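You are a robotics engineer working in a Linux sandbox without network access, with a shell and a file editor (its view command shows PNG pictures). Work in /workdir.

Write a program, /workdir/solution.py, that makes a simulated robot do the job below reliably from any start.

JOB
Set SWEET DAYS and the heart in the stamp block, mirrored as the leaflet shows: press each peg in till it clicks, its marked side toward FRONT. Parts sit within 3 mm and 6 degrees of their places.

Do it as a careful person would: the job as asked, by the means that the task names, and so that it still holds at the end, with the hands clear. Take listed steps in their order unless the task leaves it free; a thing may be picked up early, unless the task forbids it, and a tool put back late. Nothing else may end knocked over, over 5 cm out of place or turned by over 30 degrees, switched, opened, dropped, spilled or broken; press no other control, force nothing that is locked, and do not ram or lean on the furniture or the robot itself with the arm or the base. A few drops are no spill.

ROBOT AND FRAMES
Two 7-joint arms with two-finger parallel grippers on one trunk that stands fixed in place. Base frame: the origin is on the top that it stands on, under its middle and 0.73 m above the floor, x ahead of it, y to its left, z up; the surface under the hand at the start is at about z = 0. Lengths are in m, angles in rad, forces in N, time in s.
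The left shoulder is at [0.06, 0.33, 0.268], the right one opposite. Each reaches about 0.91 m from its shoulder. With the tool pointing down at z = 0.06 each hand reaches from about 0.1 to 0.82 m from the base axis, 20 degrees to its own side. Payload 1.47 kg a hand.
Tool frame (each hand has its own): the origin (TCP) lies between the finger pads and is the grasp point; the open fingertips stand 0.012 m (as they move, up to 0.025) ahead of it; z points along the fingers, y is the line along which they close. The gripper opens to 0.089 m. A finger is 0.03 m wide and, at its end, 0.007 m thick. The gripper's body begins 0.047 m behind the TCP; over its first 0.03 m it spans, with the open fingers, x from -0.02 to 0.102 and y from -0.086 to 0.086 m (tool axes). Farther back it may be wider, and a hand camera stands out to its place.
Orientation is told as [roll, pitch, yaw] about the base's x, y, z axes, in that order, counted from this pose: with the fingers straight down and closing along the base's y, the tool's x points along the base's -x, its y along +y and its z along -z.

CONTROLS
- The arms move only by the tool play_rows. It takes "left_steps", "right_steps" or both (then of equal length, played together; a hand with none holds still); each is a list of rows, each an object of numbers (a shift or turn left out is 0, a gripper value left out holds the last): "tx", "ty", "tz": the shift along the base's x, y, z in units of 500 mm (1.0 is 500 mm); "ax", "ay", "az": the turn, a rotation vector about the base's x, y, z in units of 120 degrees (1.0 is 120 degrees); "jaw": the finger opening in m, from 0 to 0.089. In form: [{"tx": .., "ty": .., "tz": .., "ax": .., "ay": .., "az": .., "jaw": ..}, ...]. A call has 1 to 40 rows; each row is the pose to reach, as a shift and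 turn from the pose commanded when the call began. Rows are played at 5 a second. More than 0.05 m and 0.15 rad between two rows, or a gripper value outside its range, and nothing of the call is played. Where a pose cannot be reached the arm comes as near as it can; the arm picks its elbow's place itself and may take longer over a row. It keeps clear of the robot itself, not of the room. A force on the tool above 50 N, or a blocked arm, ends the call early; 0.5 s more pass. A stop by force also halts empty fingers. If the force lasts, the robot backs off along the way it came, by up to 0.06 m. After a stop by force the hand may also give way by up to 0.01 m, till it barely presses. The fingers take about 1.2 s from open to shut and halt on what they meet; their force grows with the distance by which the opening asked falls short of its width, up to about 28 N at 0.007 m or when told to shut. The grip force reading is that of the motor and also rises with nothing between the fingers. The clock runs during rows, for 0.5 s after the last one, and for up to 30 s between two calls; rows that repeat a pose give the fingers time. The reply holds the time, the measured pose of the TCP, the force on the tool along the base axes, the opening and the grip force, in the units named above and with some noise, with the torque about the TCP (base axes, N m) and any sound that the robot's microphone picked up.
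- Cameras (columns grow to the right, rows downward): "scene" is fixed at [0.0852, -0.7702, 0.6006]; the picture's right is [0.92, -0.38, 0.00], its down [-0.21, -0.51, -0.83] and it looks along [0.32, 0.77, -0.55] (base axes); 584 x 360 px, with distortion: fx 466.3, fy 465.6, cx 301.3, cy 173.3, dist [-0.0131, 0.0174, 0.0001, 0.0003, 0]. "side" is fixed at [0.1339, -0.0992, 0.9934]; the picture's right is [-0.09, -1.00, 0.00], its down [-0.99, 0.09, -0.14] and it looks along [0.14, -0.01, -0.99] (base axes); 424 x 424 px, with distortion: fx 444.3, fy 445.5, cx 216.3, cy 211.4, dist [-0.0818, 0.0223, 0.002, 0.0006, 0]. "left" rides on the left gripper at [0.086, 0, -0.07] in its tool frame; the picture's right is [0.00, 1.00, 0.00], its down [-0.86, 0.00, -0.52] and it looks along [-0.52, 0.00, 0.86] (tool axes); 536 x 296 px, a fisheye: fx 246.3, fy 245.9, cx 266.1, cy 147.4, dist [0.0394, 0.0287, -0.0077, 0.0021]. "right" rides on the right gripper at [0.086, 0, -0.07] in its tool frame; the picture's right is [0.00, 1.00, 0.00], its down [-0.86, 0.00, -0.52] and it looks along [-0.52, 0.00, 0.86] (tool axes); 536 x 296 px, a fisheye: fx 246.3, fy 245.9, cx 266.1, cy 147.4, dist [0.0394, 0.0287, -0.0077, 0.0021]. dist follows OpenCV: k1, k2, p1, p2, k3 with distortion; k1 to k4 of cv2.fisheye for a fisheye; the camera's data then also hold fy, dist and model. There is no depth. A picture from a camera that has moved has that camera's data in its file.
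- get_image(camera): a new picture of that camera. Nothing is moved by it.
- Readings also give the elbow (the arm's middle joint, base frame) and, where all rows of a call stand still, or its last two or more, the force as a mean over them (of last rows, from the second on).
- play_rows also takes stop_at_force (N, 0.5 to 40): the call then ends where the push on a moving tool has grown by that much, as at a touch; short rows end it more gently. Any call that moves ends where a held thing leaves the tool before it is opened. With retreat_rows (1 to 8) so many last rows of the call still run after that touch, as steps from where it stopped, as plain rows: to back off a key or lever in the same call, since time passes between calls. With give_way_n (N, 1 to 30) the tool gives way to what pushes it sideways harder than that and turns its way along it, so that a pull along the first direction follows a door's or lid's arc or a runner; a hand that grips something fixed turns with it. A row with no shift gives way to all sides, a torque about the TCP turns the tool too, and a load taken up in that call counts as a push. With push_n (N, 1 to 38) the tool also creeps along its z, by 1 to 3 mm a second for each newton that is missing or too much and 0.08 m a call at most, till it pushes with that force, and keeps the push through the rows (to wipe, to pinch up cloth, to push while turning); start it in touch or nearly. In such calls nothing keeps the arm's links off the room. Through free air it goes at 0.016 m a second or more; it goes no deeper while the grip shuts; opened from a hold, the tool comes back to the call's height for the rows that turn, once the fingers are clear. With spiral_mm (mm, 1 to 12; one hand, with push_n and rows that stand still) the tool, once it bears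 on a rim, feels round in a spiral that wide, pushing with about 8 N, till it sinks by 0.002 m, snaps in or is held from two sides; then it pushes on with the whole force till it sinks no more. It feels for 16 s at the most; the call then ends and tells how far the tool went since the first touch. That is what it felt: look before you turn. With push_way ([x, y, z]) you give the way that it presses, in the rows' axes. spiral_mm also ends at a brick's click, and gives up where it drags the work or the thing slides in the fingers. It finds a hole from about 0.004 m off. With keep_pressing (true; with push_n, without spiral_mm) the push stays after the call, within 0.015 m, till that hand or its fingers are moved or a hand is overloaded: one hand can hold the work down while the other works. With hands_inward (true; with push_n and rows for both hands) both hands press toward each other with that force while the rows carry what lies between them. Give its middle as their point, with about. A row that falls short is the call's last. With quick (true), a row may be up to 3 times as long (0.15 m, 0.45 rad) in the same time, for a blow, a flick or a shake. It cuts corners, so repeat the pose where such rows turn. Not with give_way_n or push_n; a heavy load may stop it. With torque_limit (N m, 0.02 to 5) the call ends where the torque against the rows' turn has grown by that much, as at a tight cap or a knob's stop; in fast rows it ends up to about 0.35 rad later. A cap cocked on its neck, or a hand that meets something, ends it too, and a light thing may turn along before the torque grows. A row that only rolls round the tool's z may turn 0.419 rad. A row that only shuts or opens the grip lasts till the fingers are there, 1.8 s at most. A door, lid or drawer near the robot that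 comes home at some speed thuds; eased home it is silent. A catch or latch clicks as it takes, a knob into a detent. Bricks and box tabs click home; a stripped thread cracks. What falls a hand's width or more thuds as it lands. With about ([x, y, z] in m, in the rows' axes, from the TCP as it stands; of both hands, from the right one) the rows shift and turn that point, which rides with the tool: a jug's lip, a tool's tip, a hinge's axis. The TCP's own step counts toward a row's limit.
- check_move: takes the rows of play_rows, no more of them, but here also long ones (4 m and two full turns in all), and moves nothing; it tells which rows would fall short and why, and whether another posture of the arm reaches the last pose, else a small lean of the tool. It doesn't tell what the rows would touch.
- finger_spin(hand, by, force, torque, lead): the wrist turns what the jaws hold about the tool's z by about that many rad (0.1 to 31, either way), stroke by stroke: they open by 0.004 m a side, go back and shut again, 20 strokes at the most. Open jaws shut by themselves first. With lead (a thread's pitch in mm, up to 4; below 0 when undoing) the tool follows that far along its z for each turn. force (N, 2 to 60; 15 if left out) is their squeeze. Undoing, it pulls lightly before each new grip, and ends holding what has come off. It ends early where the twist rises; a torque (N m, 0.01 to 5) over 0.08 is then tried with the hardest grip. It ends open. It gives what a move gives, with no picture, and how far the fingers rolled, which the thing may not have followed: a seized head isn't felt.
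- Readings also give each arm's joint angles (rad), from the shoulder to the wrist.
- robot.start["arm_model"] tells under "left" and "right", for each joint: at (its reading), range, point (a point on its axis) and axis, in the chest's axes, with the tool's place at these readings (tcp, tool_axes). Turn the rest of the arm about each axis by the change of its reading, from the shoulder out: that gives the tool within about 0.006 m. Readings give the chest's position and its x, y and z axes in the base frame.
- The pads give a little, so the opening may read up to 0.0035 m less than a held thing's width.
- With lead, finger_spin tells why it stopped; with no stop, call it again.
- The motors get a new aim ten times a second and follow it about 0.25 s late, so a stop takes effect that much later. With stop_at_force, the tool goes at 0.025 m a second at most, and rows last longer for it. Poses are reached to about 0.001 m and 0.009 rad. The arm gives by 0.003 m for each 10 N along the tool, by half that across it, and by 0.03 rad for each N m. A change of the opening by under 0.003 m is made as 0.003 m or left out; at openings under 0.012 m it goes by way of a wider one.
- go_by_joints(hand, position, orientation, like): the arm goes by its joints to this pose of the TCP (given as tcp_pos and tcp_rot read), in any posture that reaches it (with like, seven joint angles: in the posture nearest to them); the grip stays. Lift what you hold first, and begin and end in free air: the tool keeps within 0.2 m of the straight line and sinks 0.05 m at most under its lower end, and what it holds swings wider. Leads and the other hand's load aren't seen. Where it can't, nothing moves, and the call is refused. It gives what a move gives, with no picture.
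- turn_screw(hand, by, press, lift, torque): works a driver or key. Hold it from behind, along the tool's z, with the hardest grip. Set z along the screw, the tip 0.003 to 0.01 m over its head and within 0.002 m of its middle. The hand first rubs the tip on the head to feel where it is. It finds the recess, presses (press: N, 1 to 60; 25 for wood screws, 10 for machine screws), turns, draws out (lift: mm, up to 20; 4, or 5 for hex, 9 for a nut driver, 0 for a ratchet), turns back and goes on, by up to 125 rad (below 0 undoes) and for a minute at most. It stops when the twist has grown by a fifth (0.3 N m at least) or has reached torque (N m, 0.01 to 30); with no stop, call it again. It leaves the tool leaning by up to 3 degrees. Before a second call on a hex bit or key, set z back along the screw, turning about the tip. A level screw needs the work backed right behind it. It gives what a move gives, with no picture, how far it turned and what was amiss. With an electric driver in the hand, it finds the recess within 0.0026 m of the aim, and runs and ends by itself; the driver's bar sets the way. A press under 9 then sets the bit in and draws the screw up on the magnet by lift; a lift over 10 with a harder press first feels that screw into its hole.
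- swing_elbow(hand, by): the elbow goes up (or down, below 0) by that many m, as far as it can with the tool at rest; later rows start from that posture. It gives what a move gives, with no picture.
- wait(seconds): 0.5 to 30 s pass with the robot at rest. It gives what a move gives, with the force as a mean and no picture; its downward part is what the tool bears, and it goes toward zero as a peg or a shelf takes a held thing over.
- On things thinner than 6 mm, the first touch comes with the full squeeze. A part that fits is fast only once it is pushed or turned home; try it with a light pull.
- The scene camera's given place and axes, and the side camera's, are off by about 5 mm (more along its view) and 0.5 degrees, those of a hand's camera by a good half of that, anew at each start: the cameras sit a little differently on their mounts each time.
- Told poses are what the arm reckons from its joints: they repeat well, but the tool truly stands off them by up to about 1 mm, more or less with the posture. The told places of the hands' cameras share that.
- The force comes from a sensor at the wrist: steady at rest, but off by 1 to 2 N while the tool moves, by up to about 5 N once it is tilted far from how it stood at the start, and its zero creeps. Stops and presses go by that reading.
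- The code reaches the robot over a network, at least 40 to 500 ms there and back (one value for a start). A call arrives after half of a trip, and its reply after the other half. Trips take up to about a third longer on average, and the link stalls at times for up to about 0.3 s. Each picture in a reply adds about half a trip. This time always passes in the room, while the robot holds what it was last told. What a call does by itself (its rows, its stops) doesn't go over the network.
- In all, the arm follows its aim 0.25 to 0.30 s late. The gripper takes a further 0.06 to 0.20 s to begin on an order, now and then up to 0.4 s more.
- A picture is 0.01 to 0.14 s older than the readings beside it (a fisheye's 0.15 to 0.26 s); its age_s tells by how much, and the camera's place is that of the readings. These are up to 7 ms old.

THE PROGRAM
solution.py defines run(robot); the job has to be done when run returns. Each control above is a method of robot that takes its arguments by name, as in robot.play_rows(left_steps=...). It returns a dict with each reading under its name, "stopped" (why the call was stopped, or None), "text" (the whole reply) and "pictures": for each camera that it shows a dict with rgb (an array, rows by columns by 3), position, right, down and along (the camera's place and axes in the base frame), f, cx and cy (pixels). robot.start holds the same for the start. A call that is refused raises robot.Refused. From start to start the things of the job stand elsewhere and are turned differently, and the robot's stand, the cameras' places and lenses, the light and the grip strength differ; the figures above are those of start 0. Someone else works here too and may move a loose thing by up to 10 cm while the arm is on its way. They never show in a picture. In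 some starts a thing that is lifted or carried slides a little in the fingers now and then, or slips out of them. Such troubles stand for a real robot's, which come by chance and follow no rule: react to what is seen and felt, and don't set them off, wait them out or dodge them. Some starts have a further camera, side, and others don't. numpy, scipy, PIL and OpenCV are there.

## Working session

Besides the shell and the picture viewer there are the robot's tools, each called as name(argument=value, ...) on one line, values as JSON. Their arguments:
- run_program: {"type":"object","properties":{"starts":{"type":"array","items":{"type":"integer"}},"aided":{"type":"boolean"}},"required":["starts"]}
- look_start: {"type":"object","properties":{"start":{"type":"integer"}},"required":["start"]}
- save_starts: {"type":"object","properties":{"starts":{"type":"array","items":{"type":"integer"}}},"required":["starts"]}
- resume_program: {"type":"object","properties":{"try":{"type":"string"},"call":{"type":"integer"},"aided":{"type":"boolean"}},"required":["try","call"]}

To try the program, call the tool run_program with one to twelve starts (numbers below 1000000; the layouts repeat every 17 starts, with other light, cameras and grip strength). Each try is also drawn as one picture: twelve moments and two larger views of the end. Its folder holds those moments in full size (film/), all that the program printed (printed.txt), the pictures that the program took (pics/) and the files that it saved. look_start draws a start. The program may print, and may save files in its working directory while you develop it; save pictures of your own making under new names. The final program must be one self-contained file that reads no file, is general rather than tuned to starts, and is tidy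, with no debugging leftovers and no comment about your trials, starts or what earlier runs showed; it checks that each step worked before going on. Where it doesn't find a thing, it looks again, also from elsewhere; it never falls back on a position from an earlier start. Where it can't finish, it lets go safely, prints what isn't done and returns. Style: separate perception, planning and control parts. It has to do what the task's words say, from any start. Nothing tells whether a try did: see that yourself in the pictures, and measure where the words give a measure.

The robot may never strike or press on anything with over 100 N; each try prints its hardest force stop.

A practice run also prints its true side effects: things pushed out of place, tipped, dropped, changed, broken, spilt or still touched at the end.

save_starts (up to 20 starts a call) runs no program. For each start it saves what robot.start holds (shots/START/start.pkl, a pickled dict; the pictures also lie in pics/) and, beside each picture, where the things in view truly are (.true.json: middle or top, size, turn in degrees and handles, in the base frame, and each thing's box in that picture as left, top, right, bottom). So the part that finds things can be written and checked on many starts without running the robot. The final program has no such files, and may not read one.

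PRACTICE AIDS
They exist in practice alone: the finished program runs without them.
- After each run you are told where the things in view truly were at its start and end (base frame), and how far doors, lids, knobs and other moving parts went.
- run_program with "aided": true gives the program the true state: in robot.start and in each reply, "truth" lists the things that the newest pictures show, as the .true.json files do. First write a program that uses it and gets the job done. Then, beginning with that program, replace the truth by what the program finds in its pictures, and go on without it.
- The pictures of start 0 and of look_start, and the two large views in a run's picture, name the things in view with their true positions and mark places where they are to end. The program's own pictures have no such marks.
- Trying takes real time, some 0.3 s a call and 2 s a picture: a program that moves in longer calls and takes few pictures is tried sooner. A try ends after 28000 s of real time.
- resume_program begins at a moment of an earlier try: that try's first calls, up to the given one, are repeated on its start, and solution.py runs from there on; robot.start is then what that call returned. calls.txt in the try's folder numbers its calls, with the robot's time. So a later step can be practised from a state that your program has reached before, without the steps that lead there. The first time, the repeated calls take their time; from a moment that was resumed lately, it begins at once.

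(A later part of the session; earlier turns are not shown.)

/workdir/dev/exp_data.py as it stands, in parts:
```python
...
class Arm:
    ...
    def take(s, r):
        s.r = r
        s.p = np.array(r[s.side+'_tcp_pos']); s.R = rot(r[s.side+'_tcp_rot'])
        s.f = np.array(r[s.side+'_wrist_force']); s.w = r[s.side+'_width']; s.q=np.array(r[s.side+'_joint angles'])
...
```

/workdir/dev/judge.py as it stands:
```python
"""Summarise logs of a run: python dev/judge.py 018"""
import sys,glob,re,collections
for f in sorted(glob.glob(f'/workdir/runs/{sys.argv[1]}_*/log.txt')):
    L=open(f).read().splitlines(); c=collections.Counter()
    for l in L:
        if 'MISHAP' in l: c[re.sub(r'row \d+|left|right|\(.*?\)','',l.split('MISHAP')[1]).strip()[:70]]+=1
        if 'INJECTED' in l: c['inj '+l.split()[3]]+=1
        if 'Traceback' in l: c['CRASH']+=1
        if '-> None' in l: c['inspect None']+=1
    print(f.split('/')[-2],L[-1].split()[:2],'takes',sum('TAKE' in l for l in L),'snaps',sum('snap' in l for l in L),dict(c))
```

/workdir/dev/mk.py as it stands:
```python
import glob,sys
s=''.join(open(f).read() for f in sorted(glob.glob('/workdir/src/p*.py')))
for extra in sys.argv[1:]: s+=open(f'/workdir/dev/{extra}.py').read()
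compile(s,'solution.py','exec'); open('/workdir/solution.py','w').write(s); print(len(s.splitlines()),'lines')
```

run_program(starts=[128,129,130,131,132,133,134,135])

```text
start 128: the program ran to its end; ended at 520 s after 312 calls; force stops 0; side effects: none; picture: runs/020_start128/film.png
truly, at the start (base frame, m): pink letter peg middle [0.43, 0.23, 0.032], turned 0.0 degrees; teal letter peg middle [0.3, -0.14, 0.032], turned -90.0 degrees; yellow letter peg middle [0.3, 0.14, 0.032], turned -90.0 degrees; yellow letter peg middle [0.413, -0.23, 0.027], turned -121.0 degrees; purple letter peg middle [0.312, -0.223, 0.027], turned 69.0 degrees; blue letter peg middle [0.365, 0.185, 0.032], turned -90.0 degrees; orange letter peg middle [0.43, -0.14, 0.032], turned -75.0 degrees; green letter peg middle [0.3, 0.23, 0.032], turned -110.0 degrees; pink letter peg middle [0.43, 0.14, 0.032], turned -90.0 degrees; red heart peg middle [0.349, -0.2, 0.027], turned -123.0 degrees; stamp block middle [0.36, 0.0, 0.033], turned -90.0 degrees; grey project board middle [0.38, 0.0, 0.014], turned -90.0 degrees; stamp leaflet middle [0.658, -0.014, 0.133], turned -90.0 degrees
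truly, at the end (base frame, m): pink letter peg middle [0.335, 0.023, 0.051], turned -91.0 degrees; teal letter peg middle [0.383, -0.023, 0.051], turned -90.0 degrees; yellow letter peg middle [0.383, 0.0, 0.051], turned -90.0 degrees; yellow letter peg middle [0.383, 0.023, 0.051], turned -90.0 degrees; purple letter peg middle [0.384, 0.046, 0.051], turned -91.0 degrees; blue letter peg middle [0.335, -0.046, 0.051], turned -90.0 degrees; orange letter peg middle [0.335, -0.023, 0.051], turned -91.0 degrees; green letter peg middle [0.335, 0.0, 0.051], turned -91.0 degrees; pink letter peg middle [0.383, -0.046, 0.051], turned -90.0 degrees; red heart peg middle [0.336, 0.046, 0.051], turned -90.0 degrees; teal t-shirt middle [0.338, -0.5, 0.033], its own corners (two of the hem, then the upper outer ends) [[0.259, -0.447, 0.002], [0.434, -0.426, 0.005], [0.405, -0.495, 0.001], [0.317, -0.503, 0.001]], the middle of its top edge [0.402, -0.517, 0.002], 18% lying open; wooden heart middle [0.499, -0.46, 0.009], turned -75.0 degrees

start 129: the program ran to its end; ended at 585 s after 350 calls; force stops 0; side effects: none; picture: runs/020_start129/film.png
truly, at the start (base frame, m): pink letter peg middle [0.397, 0.167, 0.027], turned -28.0 degrees; teal letter peg middle [0.25, -0.19, 0.032], turned -90.0 degrees; yellow letter peg middle [0.25, 0.09, 0.032], turned -90.0 degrees; yellow letter peg middle [0.38, -0.28, 0.032], turned 90.0 degrees; purple letter peg middle [0.265, -0.271, 0.027], turned 179.0 degrees; blue letter peg middle [0.315, 0.135, 0.032], turned -90.0 degrees; orange letter peg middle [0.38, -0.19, 0.032], turned -75.0 degrees; green letter peg middle [0.25, 0.18, 0.032], turned -110.0 degrees; pink letter peg middle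 [0.38, 0.09, 0.032], turned -90.0 degrees; red heart peg middle [0.315, -0.221, 0.027], turned -73.0 degrees; stamp block middle [0.31, -0.05, 0.033], turned -90.0 degrees; grey project board middle [0.33, -0.05, 0.014], turned -90.0 degrees; stamp leaflet middle [0.611, -0.033, 0.133], turned -90.0 degrees
truly, at the end (base frame, m): pink letter peg middle [0.285, -0.028, 0.051], turned -90.0 degrees; teal letter peg middle [0.333, -0.074, 0.051], turned -90.0 degrees; yellow letter peg middle [0.333, -0.028, 0.051], turned -91.0 degrees; yellow letter peg middle [0.333, -0.051, 0.051], turned -90.0 degrees; purple letter peg middle [0.333, -0.005, 0.051], turned -90.0 degrees; blue letter peg middle [0.285, -0.097, 0.051], turned -91.0 degrees; orange letter peg middle [0.285, -0.074, 0.052], turned -90.0 degrees; green letter peg middle [0.285, -0.051, 0.051], turned -90.0 degrees; pink letter peg middle [0.333, -0.097, 0.051], turned -90.0 degrees; red heart peg middle [0.285, -0.005, 0.051], turned -89.0 degrees; teal t-shirt middle [0.288, -0.55, 0.033], its own corners (two of the hem, then the upper outer ends) [[0.209, -0.497, 0.002], [0.384, -0.477, 0.005], [0.355, -0.545, 0.001], [0.266, -0.553, 0.001]], the middle of its top edge [0.352, -0.567, 0.002], 18% lying open; wooden heart middle [0.449, -0.51, 0.009], turned -75.0 degrees; stamp block middle [0.309, -0.051, 0.033], turned -90.0 degrees; grey project board middle [0.33, -0.05, 0.014], turned -90.0 degrees
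Peg T: it has slipped out of the fingers

start 130: the program ran to its end; ended at 455 s after 278 calls; force stops 0; side effects: none; picture: runs/020_start130/film.png
truly, at the start (base frame, m): pink letter peg middle [0.38, 0.23, 0.032], turned 0.0 degrees; teal letter peg middle [0.25, -0.14, 0.032], turned -90.0 degrees; yellow letter peg middle [0.25, 0.14, 0.032], turned -90.0 degrees; yellow letter peg middle [0.38, -0.23, 0.032], turned 90.0 degrees; purple letter peg middle [0.239, -0.217, 0.027], turned -167.0 degrees; blue letter peg middle [0.315, 0.185, 0.032], turned -90.0 degrees; orange letter peg middle [0.38, -0.14, 0.032], turned -75.0 degrees; green letter peg middle [0.25, 0.23, 0.032], turned -110.0 degrees; pink letter peg middle [0.38, 0.14, 0.032], turned -90.0 degrees; red heart peg middle [0.331, -0.198, 0.027], turned -47.0 degrees; stamp leaflet middle [0.614, -0.008, 0.133], turned -89.0 degrees; stamp block middle [0.31, 0.0, 0.033], turned -90.0 degrees; grey project board middle [0.33, 0.0, 0.014], turned -90.0 degrees
truly, at the end (base frame, m): pink letter peg middle [0.285, 0.022, 0.051], turned -90.0 degrees; teal letter peg middle [0.333, -0.024, 0.051], turned -90.0 degrees; yellow letter peg middle [0.333, 0.022, 0.051], turned -90.0 degrees; yellow letter peg middle [0.333, 0.0, 0.052], turned -90.0 degrees; purple letter peg middle [0.333, 0.045, 0.051], turned -90.0 degrees; blue letter peg middle [0.285, -0.047, 0.051], turned -91.0 degrees; orange letter peg middle [0.285, -0.024, 0.052], turned -90.0 degrees; green letter peg middle [0.285, -0.001, 0.051], turned -90.0 degrees; pink letter peg middle [0.333, -0.047, 0.051], turned -90.0 degrees; red heart peg middle [0.285, 0.045, 0.051], turned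 -90.0 degrees; teal t-shirt middle [0.288, -0.5, 0.033], its own corners (two of the hem, then the upper outer ends) [[0.209, -0.447, 0.002], [0.384, -0.426, 0.005], [0.355, -0.495, 0.001], [0.267, -0.503, 0.001]], the middle of its top edge [0.352, -0.517, 0.002], 18% lying open; wooden heart middle [0.449, -0.46, 0.009], turned -75.0 degrees

start 131: the program ran to its end; ended at 533 s after 307 calls; force stops 0; side effects: none; picture: runs/020_start131/film.png
truly, at the start (base frame, m): pink letter peg middle [0.43, 0.23, 0.032], turned 0.0 degrees; teal letter peg middle [0.3, -0.14, 0.032], turned -90.0 degrees; yellow letter peg middle [0.319, 0.157, 0.027], turned 129.0 degrees; yellow letter peg middle [0.43, -0.23, 0.032], turned 90.0 degrees; purple letter peg middle [0.3, -0.23, 0.032], turned -180.0 degrees; blue letter peg middle [0.365, 0.185, 0.032], turned -90.0 degrees; orange letter peg middle [0.43, -0.14, 0.032], turned -75.0 degrees; green letter peg middle [0.3, 0.23, 0.032], turned -110.0 degrees; pink letter peg middle [0.426, 0.147, 0.027], turned -21.0 degrees; red heart peg middle [0.365, -0.203, 0.027], turned 160.0 degrees; stamp block middle [0.36, 0.0, 0.033], turned -90.0 degrees; grey project board middle [0.38, 0.0, 0.014], turned -90.0 degrees; stamp leaflet middle [0.666, 0.019, 0.133], turned -91.0 degrees; wooden heart middle [0.499, -0.46, 0.009], turned -75.0 degrees; teal t-shirt middle [0.338, -0.5, 0.033], its own corners (two of the hem, then the upper outer ends) [[0.259, -0.447, 0.002], [0.434, -0.426, 0.005], [0.405, -0.495, 0.001], [0.317, -0.503, 0.001]], the middle of its top edge [0.402, -0.517, 0.002], 18% lying open
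truly, at the end (base frame, m): pink letter peg middle [0.384, -0.046, 0.051], turned -91.0 degrees; teal letter peg middle [0.384, -0.023, 0.051], turned -90.0 degrees; yellow letter peg middle [0.384, 0.023, 0.051], turned -90.0 degrees; yellow letter peg middle [0.384, 0.0, 0.052], turned -90.0 degrees; purple letter peg middle [0.384, 0.046, 0.051], turned -90.0 degrees; blue letter peg middle [0.336, -0.045, 0.051], turned -91.0 degrees; orange letter peg middle [0.336, -0.022, 0.051], turned -90.0 degrees; green letter peg middle [0.336, 0.001, 0.051], turned -90.0 degrees; pink letter peg middle [0.336, 0.024, 0.052], turned -90.0 degrees; red heart peg middle [0.336, 0.047, 0.051], turned -90.0 degrees; teal t-shirt middle [0.338, -0.5, 0.033], its own corners (two of the hem, then the upper outer ends) [[0.259, -0.447, 0.002], [0.434, -0.426, 0.005], [0.405, -0.495, 0.001], [0.317, -0.503, 0.001]], the middle of its top edge [0.402, -0.517, 0.002], 18% lying open; wooden heart middle [0.499, -0.46, 0.009], turned -75.0 degrees; window handle middle [0.093, 0.729, 0.377], turned to 0.0 degrees (shut 0.0, open 90.0)
truly, parts that move: window handle turns from 0 (shut) to 90 (open) degrees: 0 at the start, 0 to 0 on the way, 0 at the end

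start 132: the program ran to its end; ended at 500 s after 302 calls; force stops 0; side effects: none; picture: runs/020_start132/film.png
truly, at the start (base frame, m): pink letter peg middle [0.367, 0.164, 0.027], turned 16.0 degrees; teal letter peg middle [0.25, -0.19, 0.032], turned -90.0 degrees; yellow letter peg middle [0.25, 0.09, 0.032], turned -90.0 degrees; yellow letter peg middle [0.38, -0.28, 0.032], turned 90.0 degrees; purple letter peg middle [0.25, -0.28, 0.032], turned -180.0 degrees; blue letter peg middle [0.315, 0.135, 0.032], turned -90.0 degrees; orange letter peg middle [0.38, -0.19, 0.032], turned -75.0 degrees; green letter peg middle [0.25, 0.18, 0.032], turned -110.0 degrees; pink letter peg middle [0.38, 0.09, 0.032], turned -90.0 degrees; red heart peg middle [0.329, -0.223, 0.027], turned -122.0 degrees; stamp leaflet middle [0.609, -0.02, 0.133], turned -90.0 degrees; stamp block middle [0.31, -0.05, 0.033], turned -90.0 degrees; grey project board middle [0.33, -0.05, 0.014], turned -90.0 degrees
truly, at the end (base frame, m): pink letter peg middle [0.285, -0.026, 0.051], turned -90.0 degrees; teal letter peg middle [0.333, -0.072, 0.051], turned -90.0 degrees; yellow letter peg middle [0.333, -0.026, 0.051], turned -90.0 degrees; yellow letter peg middle [0.333, -0.049, 0.051], turned -90.0 degrees; purple letter peg middle [0.333, -0.003, 0.051], turned -89.0 degrees; blue letter peg middle [0.285, -0.095, 0.051], turned -90.0 degrees; orange letter peg middle [0.285, -0.072, 0.051], turned -90.0 degrees; green letter peg middle [0.285, -0.049, 0.051], turned -90.0 degrees; pink letter peg middle [0.333, -0.095, 0.051], turned -90.0 degrees; red heart peg middle [0.285, -0.003, 0.051], turned -89.0 degrees; teal t-shirt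 middle [0.288, -0.55, 0.033], its own corners (two of the hem, then the upper outer ends) [[0.209, -0.497, 0.002], [0.385, -0.476, 0.005], [0.355, -0.545, 0.001], [0.267, -0.553, 0.001]], the middle of its top edge [0.352, -0.567, 0.002], 18% lying open; wooden heart middle [0.449, -0.51, 0.009], turned -75.0 degrees; stamp block middle [0.309, -0.049, 0.033], turned -90.0 degrees

start 133: the program ran to its end; ended at 459 s after 292 calls; force stops 0; side effects: none; picture: runs/020_start133/film.png
truly, at the start (base frame, m): pink letter peg middle [0.38, 0.33, 0.032], turned 0.0 degrees; teal letter peg middle [0.25, -0.04, 0.032], turned -90.0 degrees; yellow letter peg middle [0.25, 0.24, 0.032], turned -90.0 degrees; yellow letter peg middle [0.38, -0.13, 0.032], turned 90.0 degrees; purple letter peg middle [0.25, -0.13, 0.032], turned -180.0 degrees; blue letter peg middle [0.315, 0.285, 0.032], turned -90.0 degrees; orange letter peg middle [0.385, -0.059, 0.027], turned -160.0 degrees; green letter peg middle [0.25, 0.33, 0.032], turned -110.0 degrees; pink letter peg middle [0.38, 0.24, 0.032], turned -90.0 degrees; red heart peg middle [0.299, -0.091, 0.027], turned 39.0 degrees; stamp block middle [0.31, 0.1, 0.033], turned -90.0 degrees; stamp leaflet middle [0.606, 0.071, 0.133], turned -89.0 degrees; grey project board middle [0.33, 0.1, 0.014], turned -90.0 degrees; wooden heart middle [0.449, -0.36, 0.009], turned -75.0 degrees; teal t-shirt middle [0.288, -0.4, 0.033], its own corners (two of the hem, then the upper outer ends) [[0.209, -0.347, 0.002], [0.384, -0.326, 0.005], [0.355, -0.395, 0.001], [0.267, -0.403, 0.001]], the middle of its top edge [0.352, -0.417, 0.002], 18% lying open
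truly, at the end (base frame, m): pink letter peg middle [0.285, 0.124, 0.051], turned -89.0 degrees; teal letter peg middle [0.333, 0.078, 0.051], turned -89.0 degrees; yellow letter peg middle [0.333, 0.124, 0.051], turned -90.0 degrees; yellow letter peg middle [0.333, 0.101, 0.051], turned -90.0 degrees; purple letter peg middle [0.333, 0.147, 0.051], turned -90.0 degrees; blue letter peg middle [0.286, 0.055, 0.051], turned -89.0 degrees; orange letter peg middle [0.285, 0.078, 0.051], turned -90.0 degrees; green letter peg middle [0.285, 0.101, 0.051], turned -90.0 degrees; pink letter peg middle [0.333, 0.055, 0.051], turned -89.0 degrees; red heart peg middle [0.285, 0.147, 0.051], turned -90.0 degrees; teal t-shirt middle [0.288, -0.4, 0.033], its own corners (two of the hem, then the upper outer ends) [[0.209, -0.347, 0.002], [0.384, -0.326, 0.005], [0.355, -0.395, 0.001], [0.267, -0.403, 0.001]], the middle of its top edge [0.352, -0.417, 0.002], 18% lying open; wooden heart middle [0.449, -0.36, 0.009], turned -75.0 degrees; stamp block middle [0.309, 0.101, 0.033], turned -90.0 degrees; grey project board middle [0.33, 0.1, 0.014], turned -90.0 degrees
Peg D: the fingers didn't get hold of it

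start 134: the program ran to its end; ended at 688 s after 357 calls; force stops 0; side effects: none; picture: runs/020_start134/film.png
truly, at the start (base frame, m): pink letter peg middle [0.43, 0.33, 0.032], turned 0.0 degrees; teal letter peg middle [0.301, -0.059, 0.027], turned 76.0 degrees; yellow letter peg middle [0.286, 0.256, 0.027], turned 82.0 degrees; yellow letter peg middle [0.43, -0.13, 0.032], turned 90.0 degrees; purple letter peg middle [0.3, -0.13, 0.032], turned -180.0 degrees; blue letter peg middle [0.374, 0.292, 0.027], turned -65.0 degrees; orange letter peg middle [0.43, -0.04, 0.032], turned -75.0 degrees; green letter peg middle [0.303, 0.346, 0.027], turned 143.0 degrees; pink letter peg middle [0.436, 0.259, 0.027], turned 42.0 degrees; red heart peg middle [0.365, -0.085, 0.032], turned -90.0 degrees; stamp block middle [0.36, 0.1, 0.033], turned -90.0 degrees; grey project board middle [0.38, 0.1, 0.014], turned -90.0 degrees; stamp leaflet middle [0.66, 0.093, 0.133], turned -88.0 degrees; teal t-shirt middle [0.338, -0.4, 0.033], its own corners (two of the hem, then the upper outer ends) [[0.259, -0.347, 0.002], [0.434, -0.327, 0.005], [0.405, -0.395, 0.001], [0.316, -0.403, 0.001]], the middle of its top edge [0.402, -0.417, 0.002], 18% lying open; wooden heart middle [0.499, -0.36, 0.009], turned -75.0 degrees
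truly, at the end (base frame, m): pink letter peg middle [0.384, 0.054, 0.051], turned -90.0 degrees; teal letter peg middle [0.384, 0.077, 0.051], turned -90.0 degrees; yellow letter peg middle [0.384, 0.123, 0.051], turned -90.0 degrees; yellow letter peg middle [0.384, 0.1, 0.051], turned -90.0 degrees; purple letter peg middle [0.384, 0.147, 0.052], turned -91.0 degrees; blue letter peg middle [0.336, 0.055, 0.051], turned -90.0 degrees; orange letter peg middle [0.336, 0.078, 0.051], turned -90.0 degrees; green letter peg middle [0.336, 0.101, 0.052], turned -90.0 degrees; pink letter peg middle [0.336, 0.124, 0.051], turned -90.0 degrees; red heart peg middle [0.336, 0.147, 0.051], turned -90.0 degrees; teal t-shirt middle [0.338, -0.4, 0.033], its own corners (two of the hem, then the upper outer ends) [[0.259, -0.347, 0.002], [0.434, -0.327, 0.005], [0.405, -0.395, 0.001], [0.316, -0.403, 0.001]], the middle of its top edge [0.402, -0.417, 0.002], 18% lying open; wooden heart middle [0.499, -0.36, 0.009], turned -75.0 degrees; stamp block middle [0.36, 0.101, 0.033], turned -90.0 degrees; grey project board middle [0.38, 0.1, 0.014], turned -90.0 degrees
Peg E: the fingers didn't get hold of it

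start 135: the program ran to its end; ended at 459 s after 267 calls; force stops 0; side effects: none; picture: runs/020_start135/film.png
truly, at the start (base frame, m): pink letter peg middle [0.378, 0.211, 0.027], turned -95.0 degrees; teal letter peg middle [0.25, -0.14, 0.032], turned -90.0 degrees; yellow letter peg middle [0.25, 0.14, 0.032], turned -90.0 degrees; yellow letter peg middle [0.38, -0.23, 0.032], turned 90.0 degrees; purple letter peg middle [0.25, -0.23, 0.032], turned -180.0 degrees; blue letter peg middle [0.333, 0.176, 0.027], turned 103.0 degrees; orange letter peg middle [0.38, -0.14, 0.032], turned -75.0 degrees; green letter peg middle [0.25, 0.23, 0.032], turned -110.0 degrees; pink letter peg middle [0.38, 0.14, 0.032], turned -90.0 degrees; red heart peg middle [0.315, -0.185, 0.032], turned -90.0 degrees; stamp block middle [0.31, 0.0, 0.033], turned -90.0 degrees; grey project board middle [0.33, 0.0, 0.014], turned -90.0 degrees; stamp leaflet middle [0.615, -0.064, 0.133], turned -89.0 degrees
truly, at the end (base frame, m): pink letter peg middle [0.285, 0.023, 0.051], turned -91.0 degrees; teal letter peg middle [0.333, -0.023, 0.052], turned -90.0 degrees; yellow letter peg middle [0.333, 0.023, 0.051], turned -90.0 degrees; yellow letter peg middle [0.333, 0.0, 0.051], turned -90.0 degrees; purple letter peg middle [0.333, 0.046, 0.051], turned -89.0 degrees; blue letter peg middle [0.285, -0.046, 0.051], turned -90.0 degrees; orange letter peg middle [0.285, -0.023, 0.051], turned -90.0 degrees; green letter peg middle [0.285, 0.0, 0.051], turned -89.0 degrees; pink letter peg middle [0.333, -0.046, 0.051], turned -89.0 degrees; red heart peg middle [0.285, 0.046, 0.051], turned -89.0 degrees; teal t-shirt middle [0.288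, -0.5, 0.033], its own corners (two of the hem, then the upper outer ends) [[0.209, -0.447, 0.002], [0.384, -0.426, 0.005], [0.355, -0.495, 0.001], [0.267, -0.503, 0.001]], the middle of its top edge [0.352, -0.517, 0.002], 18% lying open; wooden heart middle [0.449, -0.46, 0.009], turned -75.0 degrees
```

```bash
cd /workdir; python dev/judge.py 020; F='s/ elb \[[^]]*\] q \[[^]]*\]//;s/  */ /g'; for s in 133 134; do sed -e "$F" runs/020_start$s/log.txt | grep -v survey | grep -B3 -A4 "get hold" | cut -c1-150; echo; done; grep -h "snap" runs/020*/log.txt runs/017_start1{03,04,05,06,07,08,09,10}/log.txt | python -c "
import sys,re,numpy as np
A=np.array([eval(re.search(r'\[\[(.*?)\]\]',l).group(1)) for l in sys.stdin])*1000
print(len(A),'lateral',np.percentile(np.hypot(A[:,0],A[:,1]),[50,90,99,100]),'sank',np.percentile(-A[:,2],[0,50,100]))"
```

```text
020_start128 ['312', '520.0'] takes 15 snaps 10 {}
020_start129 ['350', '584.8'] takes 16 snaps 10 {"the  hand didn't arrive: stopped in  : the held thing  the tool; the c": 1, 'it has slipped out of the fingers': 1}
020_start130 ['278', '454.6'] takes 13 snaps 10 {}
020_start131 ['307', '533.1'] takes 15 snaps 10 {}
020_start132 ['302', '500.4'] takes 14 snaps 10 {}
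020_start133 ['292', '458.8'] takes 14 snaps 10 {"the fingers didn't get hold of it": 1}
020_start134 ['357', '687.4'] takes 18 snaps 10 {"the fingers didn't get hold of it": 1}
020_start135 ['267', '458.9'] takes 12 snaps 10 {}
134 208.8 play_rows right [334.5 153.1 77.3] F [ 0.2 -0.5 1.6] w18.2 it sank and bears again, or is held from two snap [[-0.001, 0.0021, -0.008]] 
144 221.4 inspect left D -> D stands [315. 284.6 31.5] yaw -86 
145 221.4 TAKE left D grasp [314.6 289.6 57. ] h-86 t-0 tw-77 release [285.8 58.8 77. ] h-90 t0 tw-40
148 227.4 MISHAP the fingers didn't get hold of it
157 238.1 inspect left D -> D stands [358. 245.8 31.5] yaw -88 
158 238.1 TAKE left D grasp [357.9 250.8 57. ] h-88 t-0 tw-73 release [285.8 58.8 77. ] h-90 t0 tw-40
164 248.2 held [286.1 54. 83.4] 
164 248.2 block [309.5 100.9 47. ] 0.41 agree 1.00

106 206.2 play_rows right [383.7 105.9 75.9] F [-0.6 -1.2 2.1] w18.1 it sank and bears again, or is held from two snap [[0.0002, 0.0005, -0.0068]] 
116 220.8 inspect left E -> E lies [285.5 256.4 27. ] yaw 81 
117 220.8 TAKE left E grasp [288.2 273.6 50.7] h81 t-30 tw95 release [409.4 342.2 48.9] h65 t60 tw63
121 233.1 MISHAP the fingers didn't get hold of it
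130 246.0 inspect left E -> E lies [370.8 250.2 27. ] yaw 80 
131 246.0 TAKE left E grasp [373.8 267.3 50.7] h80 t-30 tw92 release [409.4 342.2 48.9] h65 t60 tw63
137 265.8 play_rows left [409.6 342.4 49.3] F [-0.4 1.1 1.9] w18.1 the force on the tool changed by as much as 
146 279.6 inspect left E -> E stands [419.4 365. 31.5] yaw -114 

160 lateral [0.5        1.5885544  3.43136548 4.03112887] sank [6.3 6.8 9.2]
```

```bash
cd /workdir && python - <<'E'
import re,glob,numpy as np
for f in sorted(glob.glob('runs/020*/log.txt')+glob.glob('runs/017*/log.txt')+glob.glob('runs/018*/log.txt')):
    if '102' in f: continue
    L=open(f).read().splitlines()
    for i,l in enumerate(L):
        if 'TAKE' in l: take=l; inj=False
        if 'INJECTED' in l: inj=True
        if ' held ' in l and 'thing' not in l: held=l
        if 'snap' in l and not inj:
            v=np.array(eval(re.search(r'\[\[(.*?)\]\]',l).group(1)))*1000
            if np.hypot(*v[:2])>2.1: print(f[5:17],v,re.sub(' +',' ',take[10:]),'|',re.sub(' +',' ',l.split('play_rows')[1].split('F')[0]),re.sub(' +',' ',held.split('|')[-1]) if '|' in held else '')
E
```

```text
017_start104 [-1.1 -3.6 -9.2] TAKE right E grasp [ 431.2 -233. 57. ] h-90 t-0 tw-105 release [384.2 7.3 77. ] h90 t0 tw44 |  right [383.8 3.6 76.6]  
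017_start106 [-2.1 -1.1 -6.9] TAKE right W grasp [ 489. -223.2 57. ] h-63 t-0 tw-77 release [384.6 -17.4 77. ] h90 t0 tw46 |  right [382.8 -18.2 76.4]  
017_start107 [ 1.4  1.9 -7.3] TAKE left D grasp [365. 289.7 57. ] h-89 t-0 tw-82 release [335.4 57.9 77. ] h-90 t0 tw-45 |  left [336.9 59.6 76.8]  
017_start109 [ 0.   3.2 -6.9] TAKE right A grasp [ 429.7 -136.2 57. ] h104 t0 tw76 release [336. -19.9 77. ] h90 t0 tw42 |  right [336.2 -16. 76.7]  
017_start109 [ 1.3 -1.9 -6.7] TAKE right heart grasp [ 365.7 -181. 57. ] h89 t0 tw63 release [335.6 49.2 77. ] h90 t0 tw36 |  right [337.1 49.1 77. ]  
017_start110 [-1.6 -3.7 -9.2] TAKE right E grasp [ 429.9 -284.4 57. ] h-91 t-0 tw-98 release [384. -44.3 77. ] h90 t0 tw49 |  right [383.5 -47.3 76.1]  
018_start111 [ 2.1  2.1 -7.4] TAKE left Y grasp [358.5 160.7 57. ] h-79 t-0 tw-49 release [336. 3.9 77. ] h-90 t0 tw-40 |  left [337.3 6.1 76.4]  
018_start115 [-0.1 -3.5 -9.2]  TAKE right heart grasp [ 413. -293.8 57. ] h-93 t-0 tw-99 release [286.2 1.6 77. ] h90 t0 tw34 |  right [286.2 -0.7 76.4]  
020_start128 [-0.1  2.5 -8.8] TAKE left Y grasp [301.4 234.9 57. ] h-110 t-0 tw-89 release [335. 4.4 77. ] h-90 t0 tw-40 |  left [335.4 6.2 76.6]  
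020_start130 [-1.4  2.4 -6.8] TAKE right E grasp [ 380.7 -235.2 57. ] h-91 t-0 tw-107 release [334.3 4.8 77. ] h90 t0 tw39 |  right [332.7 7.6 76.5]  
020_start131 [ 1.4  1.9 -6.7] TAKE left S grasp [422.4 154.2 57. ] h96 t0 tw122 release [335.8 27.9 77. ] h-90 t0 tw-42 |  left [337.7 29.7 76.4]  
020_start133 [-1.   2.1 -8. ] TAKE right T grasp [ 256. -130.8 57. ] h-2 t-0 tw-47 release [335.3 150.2 77. ] h90 t0 tw30 |  right [334.5 153.1 77.3]  
020_start134 [ 0.7  2.8 -7.6] TAKE left Y grasp [399.9 370. 57. ] h-93 t-0 tw-100 release [334.7 104.9 77. ] h-90 t0 tw-51 |  left [335.8 108.1 75.8]  
```

```bash
cd /workdir && python dev/mk.py && cp solution.py bak/solution_021.py && grep -nE "open\(|pickle|truth|DEV|print\(" solution.py; sed -n '/^# Control: the job/,$p' solution.py | sed -n '175,262p'
```

```text
1398 lines
1356:                print(f"Peg {LETTERS[socket]}: {mishap}")
1395:        print(f"Not done: {trouble}. Still to set: {' '.join(LETTERS[job.done:])}")
1397:        print(f"Pressed in, but no click was heard: {' '.join(job.unclicked)}")
                self.set_peg(hand, plan)
            else:
                self.put_on_mat(hand, plan)
        except Mishap as mishap:
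            if hand.holds(plan):
                hand.lower(plan.grasp)
                raise
            self.last_place, self.may_be_on_block = hand.pose.p, True
            raise Dropped("it has slipped out of the fingers") from mishap
        self.may_be_on_block = False
        hand.let_go()

    def put_on_mat(self, hand, plan):
        hand.lower(plan.release)
        if not hand.holds(plan):
            raise Mishap("it isn't held as planned")
        self.loose.append(replace(plan.peg, pose=plan.release @ plan.grip))

    def set_peg(self, hand, plan):
        """Press the held peg into the next socket till it clicks."""
        hand.travel(plan.release.shifted(32 * MM * UP))
        view = hand.look()
        if not hand.holds(plan) or is_turned_wrongly(view, hand.pose @ plan.grip, self.letter):
            raise Mishap("it isn't held as planned")
        view.hide((hand.pose @ plan.grip).to_world(1.3 * PEG_CORNERS))
        if not self.refit(hand, [view], hand.block, False):
            raise Disoriented("the block isn't where it was measured")

        home = hand.block @ seat(self.done) @ plan.grip.inverse()
        hand.feel_toward(home.shifted((SOCKET_DEPTH + 3 * MM) * UP), 4)
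        if hand.pose.p[2] > home.p[2] + SOCKET_DEPTH + 10 * MM:
            self.may_be_on_block = True
            raise Mishap("something is in the way of its socket")
        if not hand.press_in():
            self.unclicked.append(self.letter)
        self.done += 1

    def set_next_peg(self):
        """Bring the next peg to its socket step by step. Setbacks lead to other ways and to a new calibration."""
        socket, setbacks, skip = self.done, 0, 0
        for _ in range(MOST_STEPS_A_PEG):
            try:
                self.carry_out(*self.choose_plan(self.find_peg(), skip))
                skip = 0
            except Mishap as mishap:
                print(f"Peg {LETTERS[socket]}: {mishap}")
                skip = 0 if isinstance(mishap, Dropped) else setbacks
                setbacks += 1
                self.recover(afresh=setbacks % 4 == 0 or isinstance(mishap, Disoriented))
            if self.done > socket:
                return
        raise Stuck(f"peg {self.letter} could not be set")

    def recover(self, afresh):
        """Open the hand and lift it clear; if asked, forget what was assumed and measure the block anew."""
        for hand in self.hands:
            if not hand.is_parked:
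                with suppress(Mishap):
                    hand.let_go()
        if afresh:
            self.may_be_on_block = False
            for hand in self.hands:
                with suppress(Mishap):
                    self.calibrate(hand)

    def park_hands(self):
        for hand in self.hands:
            with suppress(Mishap):
                hand.park()

    def work(self):
        self.park_hands()
        for hand in self.hands:
            self.calibrate(hand)
            self.survey(hand)
        while self.done < len(LETTERS):
            self.set_next_peg()


def run(robot):
    job = Job(robot)
    try:
        job.work()
    except (Mishap, Stuck) as trouble:
        print(f"Not done: {trouble}. Still to set: {' '.join(LETTERS[job.done:])}")
    if job.unclicked:
        print(f"Pressed in, but no click was heard: {' '.join(job.unclicked)}")
    job.park_hands()
```

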